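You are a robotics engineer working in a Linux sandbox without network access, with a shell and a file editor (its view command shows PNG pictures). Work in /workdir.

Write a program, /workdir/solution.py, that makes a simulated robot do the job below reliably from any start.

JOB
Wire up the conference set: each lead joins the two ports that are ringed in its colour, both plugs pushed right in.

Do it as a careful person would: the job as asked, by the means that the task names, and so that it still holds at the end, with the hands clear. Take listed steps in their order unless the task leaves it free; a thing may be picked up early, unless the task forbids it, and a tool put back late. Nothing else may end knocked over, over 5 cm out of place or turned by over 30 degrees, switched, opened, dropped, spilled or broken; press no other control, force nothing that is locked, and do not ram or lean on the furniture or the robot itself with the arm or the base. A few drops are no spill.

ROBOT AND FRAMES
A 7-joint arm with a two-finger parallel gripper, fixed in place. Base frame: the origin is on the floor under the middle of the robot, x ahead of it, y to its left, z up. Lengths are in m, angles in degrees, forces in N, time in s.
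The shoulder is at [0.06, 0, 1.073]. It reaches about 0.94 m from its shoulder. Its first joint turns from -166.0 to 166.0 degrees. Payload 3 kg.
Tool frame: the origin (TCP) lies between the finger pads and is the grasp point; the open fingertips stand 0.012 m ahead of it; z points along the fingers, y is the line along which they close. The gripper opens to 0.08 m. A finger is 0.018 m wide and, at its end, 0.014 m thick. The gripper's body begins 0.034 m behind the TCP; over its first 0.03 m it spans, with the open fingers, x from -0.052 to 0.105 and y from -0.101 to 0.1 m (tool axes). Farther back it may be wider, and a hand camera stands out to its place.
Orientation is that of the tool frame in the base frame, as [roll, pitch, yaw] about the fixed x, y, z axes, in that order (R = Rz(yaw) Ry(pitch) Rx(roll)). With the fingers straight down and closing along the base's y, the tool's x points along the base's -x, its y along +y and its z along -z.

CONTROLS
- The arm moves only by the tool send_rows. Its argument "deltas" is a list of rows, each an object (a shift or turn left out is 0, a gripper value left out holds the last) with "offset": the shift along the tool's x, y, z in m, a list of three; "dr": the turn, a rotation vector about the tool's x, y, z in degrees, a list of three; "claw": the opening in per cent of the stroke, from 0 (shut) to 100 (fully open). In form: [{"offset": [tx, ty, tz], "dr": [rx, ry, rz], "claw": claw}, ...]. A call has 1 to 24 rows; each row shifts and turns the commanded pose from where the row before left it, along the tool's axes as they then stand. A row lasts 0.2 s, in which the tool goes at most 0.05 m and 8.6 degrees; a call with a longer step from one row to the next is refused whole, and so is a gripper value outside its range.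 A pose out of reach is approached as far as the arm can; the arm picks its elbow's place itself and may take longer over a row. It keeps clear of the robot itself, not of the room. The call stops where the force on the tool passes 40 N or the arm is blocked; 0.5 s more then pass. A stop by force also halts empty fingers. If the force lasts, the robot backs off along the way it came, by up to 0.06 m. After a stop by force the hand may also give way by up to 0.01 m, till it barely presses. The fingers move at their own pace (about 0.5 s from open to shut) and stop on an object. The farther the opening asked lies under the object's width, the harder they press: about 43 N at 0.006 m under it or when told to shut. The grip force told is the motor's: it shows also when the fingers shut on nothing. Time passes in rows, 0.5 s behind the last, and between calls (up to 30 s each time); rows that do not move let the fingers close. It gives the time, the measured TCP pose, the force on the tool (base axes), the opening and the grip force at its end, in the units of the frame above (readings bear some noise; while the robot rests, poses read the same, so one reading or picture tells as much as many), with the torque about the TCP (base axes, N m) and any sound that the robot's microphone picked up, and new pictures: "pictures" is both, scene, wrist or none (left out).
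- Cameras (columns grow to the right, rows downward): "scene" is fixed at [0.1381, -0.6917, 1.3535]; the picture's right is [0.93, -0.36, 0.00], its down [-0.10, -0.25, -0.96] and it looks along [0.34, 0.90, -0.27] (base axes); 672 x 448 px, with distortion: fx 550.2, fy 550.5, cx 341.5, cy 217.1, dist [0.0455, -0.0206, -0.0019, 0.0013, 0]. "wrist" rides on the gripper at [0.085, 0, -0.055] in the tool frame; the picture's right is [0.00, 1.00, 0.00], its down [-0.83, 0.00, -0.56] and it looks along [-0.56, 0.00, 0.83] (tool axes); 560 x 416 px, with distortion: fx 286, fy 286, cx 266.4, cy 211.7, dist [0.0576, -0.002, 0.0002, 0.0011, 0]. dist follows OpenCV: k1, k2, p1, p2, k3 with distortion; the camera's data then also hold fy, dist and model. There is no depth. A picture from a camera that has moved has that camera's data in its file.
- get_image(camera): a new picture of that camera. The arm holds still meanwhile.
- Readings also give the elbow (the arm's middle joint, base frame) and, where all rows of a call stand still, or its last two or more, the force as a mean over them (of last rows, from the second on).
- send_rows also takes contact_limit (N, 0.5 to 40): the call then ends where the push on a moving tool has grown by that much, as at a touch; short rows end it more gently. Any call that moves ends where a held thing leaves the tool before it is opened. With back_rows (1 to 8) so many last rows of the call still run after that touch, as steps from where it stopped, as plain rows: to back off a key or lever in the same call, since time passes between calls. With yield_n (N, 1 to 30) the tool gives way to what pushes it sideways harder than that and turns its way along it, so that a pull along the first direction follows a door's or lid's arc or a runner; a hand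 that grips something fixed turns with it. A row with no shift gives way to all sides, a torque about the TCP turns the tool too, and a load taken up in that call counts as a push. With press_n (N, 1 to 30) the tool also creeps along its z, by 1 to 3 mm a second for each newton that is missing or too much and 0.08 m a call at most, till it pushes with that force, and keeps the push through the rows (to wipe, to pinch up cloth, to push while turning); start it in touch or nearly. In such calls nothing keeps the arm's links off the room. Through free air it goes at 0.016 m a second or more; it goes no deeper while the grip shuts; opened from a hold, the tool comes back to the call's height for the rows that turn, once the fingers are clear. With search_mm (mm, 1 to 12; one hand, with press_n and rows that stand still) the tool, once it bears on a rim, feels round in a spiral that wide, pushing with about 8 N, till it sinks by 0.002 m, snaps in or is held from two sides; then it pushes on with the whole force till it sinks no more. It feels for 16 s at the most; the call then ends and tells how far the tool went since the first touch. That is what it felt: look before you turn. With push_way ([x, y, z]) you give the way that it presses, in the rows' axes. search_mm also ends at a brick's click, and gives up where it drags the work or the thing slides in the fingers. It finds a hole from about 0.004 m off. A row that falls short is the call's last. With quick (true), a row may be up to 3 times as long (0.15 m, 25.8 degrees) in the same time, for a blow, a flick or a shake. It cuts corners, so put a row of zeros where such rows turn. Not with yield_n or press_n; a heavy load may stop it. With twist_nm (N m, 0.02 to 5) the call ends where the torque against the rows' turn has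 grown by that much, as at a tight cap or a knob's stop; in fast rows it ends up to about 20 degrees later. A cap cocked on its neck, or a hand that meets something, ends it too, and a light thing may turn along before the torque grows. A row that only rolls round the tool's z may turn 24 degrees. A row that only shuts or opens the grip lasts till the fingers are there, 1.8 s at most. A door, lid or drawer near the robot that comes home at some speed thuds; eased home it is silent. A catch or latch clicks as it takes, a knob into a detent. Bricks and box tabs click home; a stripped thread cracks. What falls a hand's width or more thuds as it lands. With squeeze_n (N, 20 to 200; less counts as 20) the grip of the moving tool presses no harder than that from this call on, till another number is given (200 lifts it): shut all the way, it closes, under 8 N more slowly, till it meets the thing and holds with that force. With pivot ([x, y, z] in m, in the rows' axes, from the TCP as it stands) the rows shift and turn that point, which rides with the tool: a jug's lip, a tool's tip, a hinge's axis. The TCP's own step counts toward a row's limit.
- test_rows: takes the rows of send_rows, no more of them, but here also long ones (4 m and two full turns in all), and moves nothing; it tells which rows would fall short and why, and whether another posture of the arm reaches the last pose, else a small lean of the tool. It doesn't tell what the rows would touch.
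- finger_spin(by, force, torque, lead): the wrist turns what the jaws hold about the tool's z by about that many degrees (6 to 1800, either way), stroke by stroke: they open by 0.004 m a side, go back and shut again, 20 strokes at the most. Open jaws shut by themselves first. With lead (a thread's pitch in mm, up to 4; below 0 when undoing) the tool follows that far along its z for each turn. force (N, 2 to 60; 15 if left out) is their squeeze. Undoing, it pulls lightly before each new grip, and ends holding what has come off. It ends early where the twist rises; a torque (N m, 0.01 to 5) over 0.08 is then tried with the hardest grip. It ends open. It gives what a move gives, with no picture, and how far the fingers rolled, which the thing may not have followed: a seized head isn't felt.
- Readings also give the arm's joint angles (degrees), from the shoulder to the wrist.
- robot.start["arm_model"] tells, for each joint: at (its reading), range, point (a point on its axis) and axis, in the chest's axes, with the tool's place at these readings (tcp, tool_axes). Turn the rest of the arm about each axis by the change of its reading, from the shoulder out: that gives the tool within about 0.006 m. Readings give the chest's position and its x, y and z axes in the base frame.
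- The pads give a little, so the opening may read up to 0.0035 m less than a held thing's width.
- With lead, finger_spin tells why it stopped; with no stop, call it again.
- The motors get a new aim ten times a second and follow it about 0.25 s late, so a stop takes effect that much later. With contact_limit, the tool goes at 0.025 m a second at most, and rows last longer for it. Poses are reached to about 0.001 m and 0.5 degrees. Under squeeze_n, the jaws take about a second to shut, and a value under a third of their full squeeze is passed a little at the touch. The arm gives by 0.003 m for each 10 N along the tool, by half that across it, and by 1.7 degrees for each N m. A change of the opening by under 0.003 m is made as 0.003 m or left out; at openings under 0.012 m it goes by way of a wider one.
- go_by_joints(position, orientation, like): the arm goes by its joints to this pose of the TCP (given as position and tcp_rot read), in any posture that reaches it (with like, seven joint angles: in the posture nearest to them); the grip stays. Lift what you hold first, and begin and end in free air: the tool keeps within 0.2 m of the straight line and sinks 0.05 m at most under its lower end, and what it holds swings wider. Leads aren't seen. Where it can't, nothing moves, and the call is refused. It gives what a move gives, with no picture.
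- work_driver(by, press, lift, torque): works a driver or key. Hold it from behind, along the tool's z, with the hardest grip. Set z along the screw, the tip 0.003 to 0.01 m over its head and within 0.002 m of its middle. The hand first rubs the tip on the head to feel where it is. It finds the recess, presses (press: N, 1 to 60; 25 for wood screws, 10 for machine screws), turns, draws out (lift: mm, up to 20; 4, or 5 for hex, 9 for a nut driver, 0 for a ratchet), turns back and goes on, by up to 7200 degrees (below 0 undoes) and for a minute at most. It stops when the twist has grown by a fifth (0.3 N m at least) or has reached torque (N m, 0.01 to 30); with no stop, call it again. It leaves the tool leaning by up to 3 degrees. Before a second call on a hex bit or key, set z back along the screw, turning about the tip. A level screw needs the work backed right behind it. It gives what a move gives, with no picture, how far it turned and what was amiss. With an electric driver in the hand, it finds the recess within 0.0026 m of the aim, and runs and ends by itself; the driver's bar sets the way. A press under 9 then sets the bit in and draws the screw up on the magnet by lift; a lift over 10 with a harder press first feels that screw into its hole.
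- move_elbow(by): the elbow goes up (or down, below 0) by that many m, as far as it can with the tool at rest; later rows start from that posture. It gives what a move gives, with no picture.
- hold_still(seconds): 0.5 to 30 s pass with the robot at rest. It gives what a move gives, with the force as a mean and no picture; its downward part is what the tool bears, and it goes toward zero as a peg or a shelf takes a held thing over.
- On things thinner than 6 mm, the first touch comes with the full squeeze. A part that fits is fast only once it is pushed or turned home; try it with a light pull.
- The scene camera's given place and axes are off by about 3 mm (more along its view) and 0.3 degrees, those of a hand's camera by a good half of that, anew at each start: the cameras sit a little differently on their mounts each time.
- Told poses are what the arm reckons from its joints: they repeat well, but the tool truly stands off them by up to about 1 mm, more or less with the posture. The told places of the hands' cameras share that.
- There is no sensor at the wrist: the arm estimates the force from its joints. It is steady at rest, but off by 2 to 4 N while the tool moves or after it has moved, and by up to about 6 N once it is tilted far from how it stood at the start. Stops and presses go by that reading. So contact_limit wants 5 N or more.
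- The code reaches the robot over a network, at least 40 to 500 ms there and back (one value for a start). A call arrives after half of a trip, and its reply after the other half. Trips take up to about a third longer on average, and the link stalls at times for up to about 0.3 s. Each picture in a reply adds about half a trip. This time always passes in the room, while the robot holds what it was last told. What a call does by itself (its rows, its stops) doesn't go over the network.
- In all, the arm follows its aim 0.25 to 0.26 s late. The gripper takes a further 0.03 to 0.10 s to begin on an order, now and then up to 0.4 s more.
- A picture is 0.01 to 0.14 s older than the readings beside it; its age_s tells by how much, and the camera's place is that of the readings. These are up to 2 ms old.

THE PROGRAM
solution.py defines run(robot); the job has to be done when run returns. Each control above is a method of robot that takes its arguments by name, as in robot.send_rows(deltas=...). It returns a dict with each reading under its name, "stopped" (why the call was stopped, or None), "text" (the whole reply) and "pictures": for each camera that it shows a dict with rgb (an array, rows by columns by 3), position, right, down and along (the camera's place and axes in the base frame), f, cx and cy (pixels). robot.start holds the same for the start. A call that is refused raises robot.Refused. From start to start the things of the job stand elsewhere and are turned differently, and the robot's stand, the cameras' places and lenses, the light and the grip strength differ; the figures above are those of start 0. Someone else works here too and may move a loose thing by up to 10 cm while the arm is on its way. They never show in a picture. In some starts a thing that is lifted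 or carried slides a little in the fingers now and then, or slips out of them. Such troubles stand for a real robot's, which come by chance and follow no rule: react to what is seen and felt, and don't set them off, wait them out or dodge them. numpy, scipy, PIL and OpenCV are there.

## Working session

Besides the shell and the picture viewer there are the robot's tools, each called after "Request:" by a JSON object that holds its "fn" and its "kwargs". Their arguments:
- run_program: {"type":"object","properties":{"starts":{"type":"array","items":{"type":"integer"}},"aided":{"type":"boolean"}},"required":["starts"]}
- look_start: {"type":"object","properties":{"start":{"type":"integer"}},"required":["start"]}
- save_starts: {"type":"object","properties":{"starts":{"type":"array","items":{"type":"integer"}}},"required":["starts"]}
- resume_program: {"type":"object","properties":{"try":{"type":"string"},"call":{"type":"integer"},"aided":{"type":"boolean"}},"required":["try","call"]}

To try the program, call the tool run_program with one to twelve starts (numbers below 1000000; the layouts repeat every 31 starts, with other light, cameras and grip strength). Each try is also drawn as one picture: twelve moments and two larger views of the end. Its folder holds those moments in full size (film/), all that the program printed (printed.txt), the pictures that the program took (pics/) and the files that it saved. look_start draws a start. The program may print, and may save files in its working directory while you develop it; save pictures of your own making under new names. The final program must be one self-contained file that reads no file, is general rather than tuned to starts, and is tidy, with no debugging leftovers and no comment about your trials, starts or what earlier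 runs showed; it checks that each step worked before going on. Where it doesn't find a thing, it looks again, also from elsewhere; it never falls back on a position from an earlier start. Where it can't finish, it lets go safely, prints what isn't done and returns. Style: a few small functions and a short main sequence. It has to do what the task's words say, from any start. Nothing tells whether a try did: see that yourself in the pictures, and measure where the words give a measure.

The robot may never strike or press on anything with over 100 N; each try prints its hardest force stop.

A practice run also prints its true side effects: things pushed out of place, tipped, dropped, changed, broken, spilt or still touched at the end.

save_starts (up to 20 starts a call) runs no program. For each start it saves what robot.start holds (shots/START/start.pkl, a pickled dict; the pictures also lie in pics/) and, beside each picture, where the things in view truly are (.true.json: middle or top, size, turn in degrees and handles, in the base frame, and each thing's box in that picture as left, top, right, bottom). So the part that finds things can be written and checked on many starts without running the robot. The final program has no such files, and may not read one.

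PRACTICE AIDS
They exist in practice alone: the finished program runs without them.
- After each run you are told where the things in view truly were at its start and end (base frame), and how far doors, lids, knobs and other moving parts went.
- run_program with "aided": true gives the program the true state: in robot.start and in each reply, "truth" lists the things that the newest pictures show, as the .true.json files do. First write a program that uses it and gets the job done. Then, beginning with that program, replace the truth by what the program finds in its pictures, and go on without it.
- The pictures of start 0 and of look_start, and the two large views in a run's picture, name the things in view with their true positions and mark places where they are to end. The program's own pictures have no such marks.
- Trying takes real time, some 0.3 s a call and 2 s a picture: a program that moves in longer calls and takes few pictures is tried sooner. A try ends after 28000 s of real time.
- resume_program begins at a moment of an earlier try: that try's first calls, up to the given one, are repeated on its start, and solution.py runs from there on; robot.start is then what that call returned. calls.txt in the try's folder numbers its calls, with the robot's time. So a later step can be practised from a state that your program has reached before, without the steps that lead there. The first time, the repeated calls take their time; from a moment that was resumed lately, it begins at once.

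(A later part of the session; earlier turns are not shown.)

Request:
{"fn": "run_program", "kwargs": {"starts": [450762,610935,721600,553443,83716,107622,858952,820286,724768,757595,221603,761090]}}

```text
start 450762: the program ran to its end; ended at 928 s after 445 calls; force stops 1, the hardest at 44 N; side effects: none; picture: runs/032_start450762/film.png
truly, at the start (base frame, m): green lead middle [0.348, 0.453, 0.928]; green plug middle [0.213, 0.632, 0.932], turned 37.0 degrees; green plug middle [0.484, 0.273, 0.932], turned -143.0 degrees; blue lead middle [0.687, 0.062, 0.929]; blue plug middle [0.56, 0.219, 0.932], turned 39.0 degrees; blue plug middle [0.814, -0.096, 0.932], turned -141.0 degrees; red lead middle [0.348, 0.589, 0.929]; red plug middle [0.241, 0.746, 0.932], turned 34.0 degrees; red plug middle [0.455, 0.432, 0.932], turned -146.0 degrees; yellow lead middle [0.729, 0.136, 0.928]; yellow plug middle [0.557, 0.295, 0.932], turned 47.0 degrees; yellow plug middle [0.902, -0.023, 0.932], turned -133.0 degrees; purple lead middle [0.563, 0.369, 0.928]; purple plug middle [0.389, 0.565, 0.932], turned 42.0 degrees; purple plug middle [0.738, 0.173, 0.932], turned -138.0 degrees; small pot plant middle [0.172, 0.853, 1.035], turned 45.0 degrees
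truly, at the end (base frame, m): green lead middle [0.4, 0.456, 0.949]; green plug middle [0.401, 0.612, 0.974], turned -48.0 degrees; green plug middle [0.556, 0.437, 0.974], turned -49.0 degrees; blue lead middle [0.612, 0.225, 0.952]; blue plug middle [0.618, 0.363, 0.974], turned -49.0 degrees; blue plug middle [0.751, 0.213, 0.974], turned -49.0 degrees; red lead middle [0.461, 0.405, 0.952]; red plug middle [0.484, 0.519, 0.974], turned -49.0 degrees; red plug middle [0.588, 0.401, 0.974], turned -49.0 degrees; yellow lead middle [0.665, 0.16, 0.946]; yellow plug middle [0.651, 0.329, 0.974], turned -48.0 degrees; yellow plug middle [0.831, 0.125, 0.973], turned -49.0 degrees; purple lead middle [0.716, 0.096, 0.944]; purple plug middle [0.682, 0.292, 0.974], turned -49.0 degrees; purple plug middle [0.909, 0.034, 0.973], turned -49.0 degrees; white cupboard right key middle [0.541, 0.17, 0.856], turned to 0.0 degrees (shut 0.0, open 90.0)
truly, parts that move: white cupboard right key turns from 0 (shut) to 90 (open) degrees: 0 at the start, 0 to 0 on the way, 0 at the end

start 610935: the program ran to its end; ended at 1013 s after 457 calls; force stops 0; side effects: none; picture: runs/032_start610935/film.png
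truly, at the start (base frame, m): green lead middle [0.355, 0.378, 0.928]; green plug middle [0.2, 0.54, 0.932], turned 44.0 degrees; green plug middle [0.511, 0.215, 0.932], turned -136.0 degrees; blue lead middle [0.788, 0.007, 0.929]; blue plug middle [0.622, 0.118, 0.932], turned 49.0 degrees; blue plug middle [0.931, -0.127, 0.932], turned -148.0 degrees; red lead middle [0.392, 0.489, 0.929]; red plug middle [0.286, 0.647, 0.932], turned 33.0 degrees; red plug middle [0.497, 0.33, 0.932], turned -148.0 degrees; yellow lead middle [0.738, 0.033, 0.929]; yellow plug middle [0.6, 0.222, 0.934], turned 40.0 degrees; yellow plug middle [0.874, -0.158, 0.932], turned -140.0 degrees; purple lead middle [0.572, 0.224, 0.929]; purple plug middle [0.412, 0.432, 0.932], turned 37.0 degrees; purple plug middle [0.716, 0.006, 0.933], turned -157.0 degrees; white cupboard right key middle [0.577, 0.064, 0.856], turned to 0.0 degrees (shut 0.0, open 90.0)
truly, at the end (base frame, m): green lead middle [0.435, 0.35, 0.949]; green plug middle [0.437, 0.506, 0.974], turned -49.0 degrees; green plug middle [0.592, 0.331, 0.974], turned -49.0 degrees; blue lead middle [0.647, 0.119, 0.951]; blue plug middle [0.654, 0.257, 0.974], turned -48.0 degrees; blue plug middle [0.786, 0.107, 0.973], turned -49.0 degrees; red lead middle [0.499, 0.294, 0.951]; red plug middle [0.519, 0.413, 0.974], turned -49.0 degrees; red plug middle [0.623, 0.295, 0.974], turned -49.0 degrees; yellow lead middle [0.701, 0.052, 0.947]; yellow plug middle [0.687, 0.223, 0.974], turned -49.0 degrees; yellow plug middle [0.867, 0.019, 0.974], turned -49.0 degrees; purple lead middle [0.753, -0.01, 0.945]; purple plug middle [0.717, 0.185, 0.974], turned -48.0 degrees; purple plug middle [0.944, -0.072,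 0.974], turned -50.0 degrees; white cupboard right key middle [0.577, 0.064, 0.856], turned to 0.0 degrees (shut 0.0, open 90.0)
truly, parts that move: white cupboard right key turns from 0 (shut) to 90 (open) degrees: 0 at the start, 0 to 0 on the way, 0 at the end

start 721600: the program ran to its end; ended at 993 s after 459 calls; force stops 0; side effects: none; picture: runs/032_start721600/film.png
truly, at the start (base frame, m): green lead middle [0.283, 0.439, 0.928]; green plug middle [0.131, 0.605, 0.932], turned 43.0 degrees; green plug middle [0.435, 0.273, 0.932], turned -137.0 degrees; blue lead middle [0.661, 0.025, 0.929]; blue plug middle [0.52, 0.17, 0.932], turned 44.0 degrees; blue plug middle [0.803, -0.12, 0.932], turned -136.0 degrees; red lead middle [0.347, 0.532, 0.929]; red plug middle [0.214, 0.668, 0.932], turned 45.0 degrees; red plug middle [0.491, 0.409, 0.933], turned -125.0 degrees; yellow lead middle [0.679, 0.12, 0.928]; yellow plug middle [0.508, 0.281, 0.932], turned 47.0 degrees; yellow plug middle [0.85, -0.041, 0.932], turned -133.0 degrees; purple lead middle [0.571, 0.292, 0.928]; purple plug middle [0.402, 0.493, 0.932], turned 41.0 degrees; purple plug middle [0.743, 0.093, 0.932], turned -139.0 degrees
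truly, at the end (base frame, m): green lead middle [0.364, 0.421, 0.949]; green plug middle [0.366, 0.577, 0.974], turned -49.0 degrees; green plug middle [0.521, 0.402, 0.974], turned -49.0 degrees; blue lead middle [0.576, 0.19, 0.953]; blue plug middle [0.583, 0.328, 0.974], turned -49.0 degrees; blue plug middle [0.715, 0.178, 0.974], turned -49.0 degrees; red lead middle [0.429, 0.364, 0.951]; red plug middle [0.449, 0.483, 0.974], turned -49.0 degrees; red plug middle [0.553, 0.366, 0.974], turned -49.0 degrees; yellow lead middle [0.63, 0.124, 0.947]; yellow plug middle [0.616, 0.293, 0.974], turned -49.0 degrees; yellow plug middle [0.796, 0.089, 0.974], turned -49.0 degrees; purple lead middle [0.677, 0.065, 0.945]; purple plug middle [0.646, 0.256, 0.974], turned -48.0 degrees; purple plug middle [0.874, -0.002, 0.974], turned -49.0 degrees; white cupboard right key middle [0.506, 0.134, 0.856], turned to 0.0 degrees (shut 0.0, open 90.0)
truly, parts that move: white cupboard right key turns from 0 (shut) to 90 (open) degrees: 0 at the start, 0 to 0 on the way, 0 at the end

start 553443: the program ran to its end; ended at 894 s after 455 calls; force stops 0; side effects: none; picture: runs/032_start553443/film.png
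truly, at the start (base frame, m): green lead middle [0.263, 0.426, 0.928]; green plug middle [0.113, 0.594, 0.932], turned 42.0 degrees; green plug middle [0.414, 0.259, 0.932], turned -138.0 degrees; blue lead middle [0.607, 0.025, 0.929]; blue plug middle [0.471, 0.174, 0.932], turned 42.0 degrees; blue plug middle [0.744, -0.124, 0.932], turned -138.0 degrees; red lead middle [0.289, 0.453, 0.929]; red plug middle [0.161, 0.593, 0.932], turned 43.0 degrees; red plug middle [0.418, 0.313, 0.932], turned -137.0 degrees; yellow lead middle [0.648, 0.094, 0.928]; yellow plug middle [0.493, 0.259, 0.932], turned 27.0 degrees; yellow plug middle [0.804, -0.076, 0.932], turned -147.0 degrees; purple lead middle [0.585, 0.178, 0.929]; purple plug middle [0.43, 0.386, 0.932], turned 42.0 degrees; purple plug middle [0.74, -0.026, 0.932], turned -129.0 degrees
truly, at the end (base frame, m): green lead middle [0.329, 0.385, 0.948]; green plug middle [0.331, 0.542, 0.974], turned -48.0 degrees; green plug middle [0.486, 0.366, 0.974], turned -49.0 degrees; blue lead middle [0.541, 0.155, 0.952]; blue plug middle [0.547, 0.293, 0.974], turned -48.0 degrees; blue plug middle [0.68, 0.143, 0.974], turned -49.0 degrees; red lead middle [0.391, 0.333, 0.952]; red plug middle [0.413, 0.448, 0.974], turned -48.0 degrees; red plug middle [0.517, 0.33, 0.974], turned -49.0 degrees; yellow lead middle [0.595, 0.088, 0.946]; yellow plug middle [0.581, 0.258, 0.974], turned -49.0 degrees; yellow plug middle [0.761, 0.054, 0.973], turned -49.0 degrees; purple lead middle [0.645, 0.025, 0.945]; purple plug middle [0.611, 0.221, 0.973], turned -48.0 degrees; purple plug middle [0.839, -0.037, 0.974], turned -49.0 degrees; white cupboard right key middle [0.471, 0.099, 0.856], turned to 0.0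 degrees (shut 0.0, open 90.0)
truly, parts that move: white cupboard right key turns from 0 (shut) to 90 (open) degrees: 0 at the start, 0 to 0 on the way, 0 at the end

start 83716: the program ran to its end; ended at 1008 s after 472 calls; force stops 0; side effects: none; picture: runs/032_start83716/film.png
truly, at the start (base frame, m): green lead middle [0.353, 0.538, 0.928]; green plug middle [0.237, 0.731, 0.932], turned 31.0 degrees; green plug middle [0.469, 0.346, 0.932], turned -149.0 degrees; blue lead middle [0.666, 0.075, 0.929]; blue plug middle [0.531, 0.226, 0.932], turned 42.0 degrees; blue plug middle [0.801, -0.076, 0.932], turned -138.0 degrees; red lead middle [0.43, 0.572, 0.929]; red plug middle [0.311, 0.72, 0.932], turned 37.0 degrees; red plug middle [0.559, 0.432, 0.932], turned -135.0 degrees; yellow lead middle [0.702, 0.119, 0.928]; yellow plug middle [0.553, 0.3, 0.932], turned 40.0 degrees; yellow plug middle [0.851, -0.062, 0.932], turned -140.0 degrees; purple lead middle [0.552, 0.383, 0.928]; purple plug middle [0.376, 0.577, 0.932], turned 48.0 degrees; purple plug middle [0.713, 0.176, 0.932], turned -143.0 degrees; white cupboard right key middle [0.541, 0.17, 0.856], turned to 0.0 degrees (shut 0.0, open 90.0)
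truly, at the end (base frame, m): green lead middle [0.399, 0.457, 0.948]; green plug middle [0.401, 0.613, 0.974], turned -49.0 degrees; green plug middle [0.556, 0.437, 0.974], turned -49.0 degrees; blue lead middle [0.612, 0.225, 0.952]; blue plug middle [0.618, 0.363, 0.974], turned -48.0 degrees; blue plug middle [0.751, 0.213, 0.974], turned -49.0 degrees; red lead middle [0.461, 0.405, 0.951]; red plug middle [0.484, 0.519, 0.974], turned -49.0 degrees; red plug middle [0.588, 0.401, 0.974], turned -48.0 degrees; yellow lead middle [0.664, 0.16, 0.946]; yellow plug middle [0.651, 0.329, 0.974], turned -48.0 degrees; yellow plug middle [0.831, 0.125, 0.974], turned -48.0 degrees; purple lead middle [0.716, 0.095, 0.944]; purple plug middle [0.682, 0.292, 0.974], turned -48.0 degrees; purple plug middle [0.909, 0.034, 0.973], turned -49.0 degrees; white cupboard right key middle [0.541, 0.17, 0.856], turned to 0.0 degrees (shut 0.0, open 90.0)
truly, parts that move: white cupboard right key turns from 0 (shut) to 90 (open) degrees: 0 at the start, 0 to 0 on the way, 0 at the end; brown soil slides from 0 (shut) to 2 (open) mm: -0 at the start, -0 to -0 on the way, -0 at the end

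start 107622: the program ran to its end; ended at 822 s after 426 calls; force stops 0; side effects: none; picture: runs/032_start107622/film.png
truly, at the start (base frame, m): green lead middle [0.387, 0.347, 0.928]; green plug middle [0.237, 0.515, 0.932], turned 42.0 degrees; green plug middle [0.537, 0.18, 0.932], turned -138.0 degrees; blue lead middle [0.72, -0.027, 0.929]; blue plug middle [0.578, 0.118, 0.932], turned 44.0 degrees; blue plug middle [0.861, -0.172, 0.932], turned -136.0 degrees; red lead middle [0.38, 0.452, 0.929]; red plug middle [0.284, 0.616, 0.932], turned 30.0 degrees; red plug middle [0.477, 0.288, 0.932], turned -150.0 degrees; yellow lead middle [0.735, 0.038, 0.928]; yellow plug middle [0.581, 0.215, 0.932], turned 41.0 degrees; yellow plug middle [0.89, -0.138, 0.932], turned -139.0 degrees; purple lead middle [0.654, 0.188, 0.928]; purple plug middle [0.476, 0.381, 0.932], turned 43.0 degrees; purple plug middle [0.832, -0.005, 0.932], turned -137.0 degrees; white cupboard right key middle [0.577, 0.064, 0.856], turned to 0.0 degrees (shut 0.0, open 90.0)
truly, at the end (base frame, m): green lead middle [0.435, 0.35, 0.949]; green plug middle [0.437, 0.506, 0.974], turned -49.0 degrees; green plug middle [0.592, 0.331, 0.974], turned -49.0 degrees; blue lead middle [0.647, 0.119, 0.952]; blue plug middle [0.654, 0.257, 0.974], turned -49.0 degrees; blue plug middle [0.786, 0.107, 0.974], turned -49.0 degrees; red lead middle [0.497, 0.298, 0.952]; red plug middle [0.519, 0.413, 0.974], turned -49.0 degrees; red plug middle [0.623, 0.295, 0.974], turned -49.0 degrees; yellow lead middle [0.7, 0.055, 0.946]; yellow plug middle [0.687, 0.223, 0.974], turned -48.0 degrees; yellow plug middle [0.867, 0.019, 0.973], turned -49.0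 degrees; purple lead middle [0.755, -0.013, 0.944]; purple plug middle [0.717, 0.185, 0.974], turned -48.0 degrees; purple plug middle [0.944, -0.072, 0.973], turned -50.0 degrees; white cupboard right key middle [0.577, 0.064, 0.856], turned to 0.0 degrees (shut 0.0, open 90.0)
truly, parts that move: white cupboard right key turns from 0 (shut) to 90 (open) degrees: 0 at the start, 0 to 0 on the way, 0 at the end

start 858952: the program ran to its end; ended at 854 s after 487 calls; force stops 1, the hardest at 41 N; side effects: none; picture: runs/032_start858952/film.png
truly, at the start (base frame, m): green lead middle [0.342, 0.334, 0.928]; green plug middle [0.2, 0.509, 0.932], turned 39.0 degrees; green plug middle [0.483, 0.159, 0.932], turned -141.0 degrees; blue lead middle [0.702, -0.081, 0.929]; blue plug middle [0.568, 0.071, 0.932], turned 41.0 degrees; blue plug middle [0.836, -0.233, 0.932], turned -139.0 degrees; red lead middle [0.372, 0.398, 0.929]; red plug middle [0.255, 0.547, 0.932], turned 38.0 degrees; red plug middle [0.49, 0.249, 0.932], turned -142.0 degrees; yellow lead middle [0.733, -0.035, 0.928]; yellow plug middle [0.579, 0.141, 0.932], turned 41.0 degrees; yellow plug middle [0.887, -0.212, 0.932], turned -139.0 degrees; purple lead middle [0.697, 0.076, 0.928]; purple plug middle [0.54, 0.287, 0.932], turned 37.0 degrees; purple plug middle [0.854, -0.134, 0.932], turned -143.0 degrees; white cupboard right key middle [0.577, -0.007, 0.856], turned to 0.0 degrees (shut 0.0, open 90.0)
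truly, at the end (base frame, m): green lead middle [0.435, 0.279, 0.949]; green plug middle [0.437, 0.436, 0.974], turned -49.0 degrees; green plug middle [0.592, 0.26, 0.974], turned -49.0 degrees; blue lead middle [0.647, 0.048, 0.952]; blue plug middle [0.653, 0.187, 0.974], turned -49.0 degrees; blue plug middle [0.786, 0.037, 0.974], turned -48.0 degrees; red lead middle [0.497, 0.227, 0.952]; red plug middle [0.52, 0.342, 0.974], turned -49.0 degrees; red plug middle [0.623, 0.224, 0.974], turned -49.0 degrees; yellow lead middle [0.7, -0.017, 0.947]; yellow plug middle [0.687, 0.152, 0.974], turned -48.0 degrees; yellow plug middle [0.867, -0.052, 0.974], turned -49.0 degrees; purple lead middle [0.752, -0.082, 0.946]; purple plug middle [0.717, 0.115, 0.974], turned -48.0 degrees; purple plug middle [0.945, -0.143, 0.974], turned -49.0 degrees; small pot plant middle [0.207, 0.676, 1.035], turned 45.0 degrees
truly, parts that move: white cupboard right key turns from 0 (shut) to 90 (open) degrees: 0 at the start, 0 to 0 on the way, 0 at the end

start 820286: the program ran to its end; ended at 929 s after 432 calls; force stops 0; side effects: none; picture: runs/032_start820286/film.png
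truly, at the start (base frame, m): green lead middle [0.284, 0.46, 0.928]; green plug middle [0.13, 0.624, 0.932], turned 43.0 degrees; green plug middle [0.439, 0.296, 0.932], turned -137.0 degrees; blue lead middle [0.656, 0.034, 0.929]; blue plug middle [0.515, 0.18, 0.932], turned 44.0 degrees; blue plug middle [0.796, -0.112, 0.932], turned -136.0 degrees; red lead middle [0.332, 0.549, 0.929]; red plug middle [0.196, 0.682, 0.932], turned 45.0 degrees; red plug middle [0.466, 0.415, 0.932], turned -136.0 degrees; yellow lead middle [0.707, 0.111, 0.928]; yellow plug middle [0.539, 0.275, 0.932], turned 46.0 degrees; yellow plug middle [0.875, -0.052, 0.932], turned -134.0 degrees; purple lead middle [0.553, 0.279, 0.929]; purple plug middle [0.383, 0.478, 0.932], turned 43.0 degrees; purple plug middle [0.695, 0.059, 0.932], turned -153.0 degrees
truly, at the end (base frame, m): green lead middle [0.365, 0.421, 0.949]; green plug middle [0.366, 0.577, 0.974], turned -48.0 degrees; green plug middle [0.521, 0.402, 0.974], turned -49.0 degrees; blue lead middle [0.576, 0.19, 0.952]; blue plug middle [0.583, 0.328, 0.974], turned -48.0 degrees; blue plug middle [0.715, 0.178, 0.974], turned -49.0 degrees; red lead middle [0.426, 0.369, 0.952]; red plug middle [0.449, 0.483, 0.974], turned -48.0 degrees; red plug middle [0.553, 0.366, 0.974], turned -49.0 degrees; yellow lead middle [0.63, 0.123, 0.946]; yellow plug middle [0.616, 0.293, 0.974], turned -48.0 degrees; yellow plug middle [0.796, 0.089, 0.974], turned -49.0 degrees; purple lead middle [0.679, 0.061, 0.945]; purple plug middle [0.646, 0.256, 0.974], turned -49.0 degrees; purple plug middle [0.874, -0.001, 0.974], turned -49.0 degrees; white cupboard right key middle [0.506, 0.134, 0.856], turned to 0.0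 degrees (shut 0.0, open 90.0)
truly, parts that move: white cupboard right key turns from 0 (shut) to 90 (open) degrees: 0 at the start, 0 to 0 on the way, 0 at the end

start 724768: the program ran to its end; ended at 907 s after 445 calls; force stops 0; side effects: none; picture: runs/032_start724768/film.png
truly, at the start (base frame, m): green lead middle [0.345, 0.406, 0.928]; green plug middle [0.194, 0.573, 0.932], turned 42.0 degrees; green plug middle [0.496, 0.239, 0.932], turned -138.0 degrees; blue lead middle [0.678, 0.012, 0.929]; blue plug middle [0.544, 0.163, 0.932], turned 42.0 degrees; blue plug middle [0.813, -0.139, 0.932], turned -138.0 degrees; red lead middle [0.381, 0.497, 0.929]; red plug middle [0.242, 0.627, 0.932], turned 47.0 degrees; red plug middle [0.521, 0.368, 0.932], turned -133.0 degrees; yellow lead middle [0.698, 0.074, 0.928]; yellow plug middle [0.553, 0.258, 0.932], turned 38.0 degrees; yellow plug middle [0.844, -0.109, 0.932], turned -142.0 degrees; purple lead middle [0.612, 0.259, 0.929]; purple plug middle [0.443, 0.459, 0.933], turned 33.0 degrees; purple plug middle [0.792, 0.067, 0.932], turned -137.0 degrees; white cupboard right key middle [0.541, 0.099, 0.856], turned to 0.0 degrees (shut 0.0, open 90.0)
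truly, at the end (base frame, m): green lead middle [0.4, 0.385, 0.949]; green plug middle [0.401, 0.542, 0.974], turned -48.0 degrees; green plug middle [0.556, 0.366, 0.974], turned -49.0 degrees; blue lead middle [0.611, 0.154, 0.955]; blue plug middle [0.618, 0.292, 0.974], turned -48.0 degrees; blue plug middle [0.751, 0.143, 0.974], turned -49.0 degrees; red lead middle [0.465, 0.328, 0.951]; red plug middle [0.484, 0.448, 0.974], turned -49.0 degrees; red plug middle [0.588, 0.33, 0.974], turned -49.0 degrees; yellow lead middle [0.665, 0.088, 0.947]; yellow plug middle [0.651, 0.258, 0.974], turned -48.0 degrees; yellow plug middle [0.831, 0.054, 0.974], turned -48.0 degrees; purple lead middle [0.714, 0.027, 0.944]; purple plug middle [0.682, 0.221, 0.974], turned -48.0 degrees; purple plug middle [0.909, -0.037, 0.973], turned -50.0 degrees; white cupboard right key middle [0.541, 0.099, 0.856], turned to 0.0 degrees (shut 0.0, open 90.0)
truly, parts that move: white cupboard right key turns from 0 (shut) to 90 (open) degrees: 0 at the start, 0 to 0 on the way, 0 at the end

start 757595: the program ran to its end; ended at 839 s after 467 calls; force stops 0; side effects: none; picture: runs/032_start757595/film.png
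truly, at the start (base frame, m): green lead middle [0.319, 0.416, 0.928]; green plug middle [0.165, 0.581, 0.932], turned 43.0 degrees; green plug middle [0.473, 0.252, 0.932], turned -137.0 degrees; blue lead middle [0.681, 0.028, 0.929]; blue plug middle [0.55, 0.182, 0.932], turned 40.0 degrees; blue plug middle [0.812, -0.126, 0.932], turned -140.0 degrees; red lead middle [0.383, 0.458, 0.929]; red plug middle [0.264, 0.606, 0.932], turned 40.0 degrees; red plug middle [0.509, 0.315, 0.932], turned -138.0 degrees; yellow lead middle [0.732, 0.061, 0.928]; yellow plug middle [0.571, 0.231, 0.932], turned 44.0 degrees; yellow plug middle [0.894, -0.109, 0.932], turned -136.0 degrees; purple lead middle [0.59, 0.253, 0.928]; purple plug middle [0.417, 0.451, 0.932], turned 40.0 degrees; purple plug middle [0.764, 0.056, 0.932], turned -139.0 degrees
truly, at the end (base frame, m): green lead middle [0.4, 0.385, 0.949]; green plug middle [0.402, 0.542, 0.974], turned -49.0 degrees; green plug middle [0.556, 0.366, 0.974], turned -49.0 degrees; blue lead middle [0.611, 0.155, 0.952]; blue plug middle [0.618, 0.293, 0.974], turned -49.0 degrees; blue plug middle [0.75, 0.143, 0.974], turned -49.0 degrees; red lead middle [0.461, 0.334, 0.952]; red plug middle [0.484, 0.448, 0.974], turned -49.0 degrees; red plug middle [0.588, 0.33, 0.974], turned -49.0 degrees; yellow lead middle [0.665, 0.089, 0.947]; yellow plug middle [0.651, 0.258, 0.974], turned -49.0 degrees; yellow plug middle [0.832, 0.054, 0.974], turned -49.0 degrees; purple lead middle [0.717, 0.024, 0.943]; purple plug middle [0.682, 0.221, 0.973], turned -48.0 degrees; purple plug middle [0.909, -0.037, 0.973], turned -49.0 degrees; white cupboard right key middle [0.541, 0.099, 0.856], turned to 0.0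 degrees (shut 0.0, open 90.0)
truly, parts that move: white cupboard right key turns from 0 (shut) to 90 (open) degrees: 0 at the start, 0 to 0 on the way, 0 at the end

start 221603: the program ran to its end; ended at 967 s after 524 calls; force stops 1, the hardest at 40 N; side effects: none; picture: runs/032_start221603/film.png
truly, at the start (base frame, m): green lead middle [0.304, 0.275, 0.928]; green plug middle [0.164, 0.451, 0.932], turned 39.0 degrees; green plug middle [0.445, 0.099, 0.932], turned -141.0 degrees; blue lead middle [0.673, -0.114, 0.929]; blue plug middle [0.543, 0.04, 0.932], turned 40.0 degrees; blue plug middle [0.804, -0.269, 0.932], turned -140.0 degrees; red lead middle [0.308, 0.407, 0.929]; red plug middle [0.197, 0.561, 0.932], turned 36.0 degrees; red plug middle [0.418, 0.252, 0.932], turned -144.0 degrees; yellow lead middle [0.694, -0.035, 0.928]; yellow plug middle [0.531, 0.133, 0.932], turned 43.0 degrees; yellow plug middle [0.858, -0.202, 0.932], turned -136.0 degrees; purple lead middle [0.554, 0.131, 0.929]; purple plug middle [0.388, 0.335, 0.932], turned 40.0 degrees; purple plug middle [0.7, -0.086, 0.933], turned -154.0 degrees
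truly, at the end (base frame, m): green lead middle [0.365, 0.279, 0.949]; green plug middle [0.366, 0.436, 0.974], turned -48.0 degrees; green plug middle [0.521, 0.26, 0.974], turned -49.0 degrees; blue lead middle [0.575, 0.049, 0.953]; blue plug middle [0.583, 0.186, 0.974], turned -49.0 degrees; blue plug middle [0.715, 0.037, 0.974], turned -49.0 degrees; red lead middle [0.427, 0.225, 0.951]; red plug middle [0.449, 0.342, 0.974], turned -48.0 degrees; red plug middle [0.553, 0.224, 0.974], turned -49.0 degrees; yellow lead middle [0.651, -0.032, 0.949]; yellow plug middle [0.616, 0.151, 0.974], turned -47.0 degrees; yellow plug middle [0.796, -0.052, 0.974], turned -49.0 degrees; purple lead middle [0.676, -0.07, 0.941]; purple plug middle [0.646, 0.115, 0.974], turned -49.0 degrees; purple plug middle [0.873, -0.143, 0.973], turned -50.0 degrees; white cupboard right key middle [0.506, -0.007, 0.856], turned to 0.0 degrees (shut 0.0, open 90.0)
truly, parts that move: white cupboard right key turns from 0 (shut) to 90 (open) degrees: 0 at the start, 0 to 0 on the way, 0 at the end

start 761090: the program ran to its end; ended at 934 s after 431 calls; force stops 1, the hardest at 40 N; side effects: none; picture: runs/032_start761090/film.png
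truly, at the start (base frame, m): green lead middle [0.341, 0.462, 0.928]; green plug middle [0.197, 0.635, 0.932], turned 40.0 degrees; green plug middle [0.486, 0.29, 0.932], turned -140.0 degrees; blue lead middle [0.701, 0.064, 0.929]; blue plug middle [0.568, 0.217, 0.932], turned 41.0 degrees; blue plug middle [0.834, -0.088, 0.932], turned -139.0 degrees; red lead middle [0.347, 0.541, 0.929]; red plug middle [0.24, 0.699, 0.932], turned 34.0 degrees; red plug middle [0.454, 0.384, 0.932], turned -146.0 degrees; yellow lead middle [0.712, 0.174, 0.928]; yellow plug middle [0.554, 0.347, 0.932], turned 43.0 degrees; yellow plug middle [0.875, 0.005, 0.932], turned -137.0 degrees; purple lead middle [0.557, 0.395, 0.928]; purple plug middle [0.392, 0.599, 0.932], turned 39.0 degrees; purple plug middle [0.723, 0.191, 0.932], turned -139.0 degrees
truly, at the end (base frame, m): green lead middle [0.4, 0.456, 0.949]; green plug middle [0.402, 0.612, 0.974], turned -49.0 degrees; green plug middle [0.556, 0.437, 0.974], turned -49.0 degrees; blue lead middle [0.611, 0.225, 0.952]; blue plug middle [0.618, 0.363, 0.974], turned -48.0 degrees; blue plug middle [0.751, 0.213, 0.974], turned -49.0 degrees; red lead middle [0.462, 0.404, 0.952]; red plug middle [0.484, 0.519, 0.974], turned -49.0 degrees; red plug middle [0.588, 0.401, 0.974], turned -49.0 degrees; yellow lead middle [0.665, 0.16, 0.947]; yellow plug middle [0.651, 0.329, 0.974], turned -48.0 degrees; yellow plug middle [0.831, 0.125, 0.974], turned -49.0 degrees; purple lead middle [0.716, 0.096, 0.944]; purple plug middle [0.682, 0.291, 0.974], turned -48.0 degrees; purple plug middle [0.909, 0.034, 0.973], turned -49.0 degrees; white cupboard right key middle [0.541, 0.17, 0.856], turned to 0.0 degrees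 (shut 0.0, open 90.0)
truly, parts that move: white cupboard right key turns from 0 (shut) to 90 (open) degrees: 0 at the start, 0 to 0 on the way, 0 at the end
```

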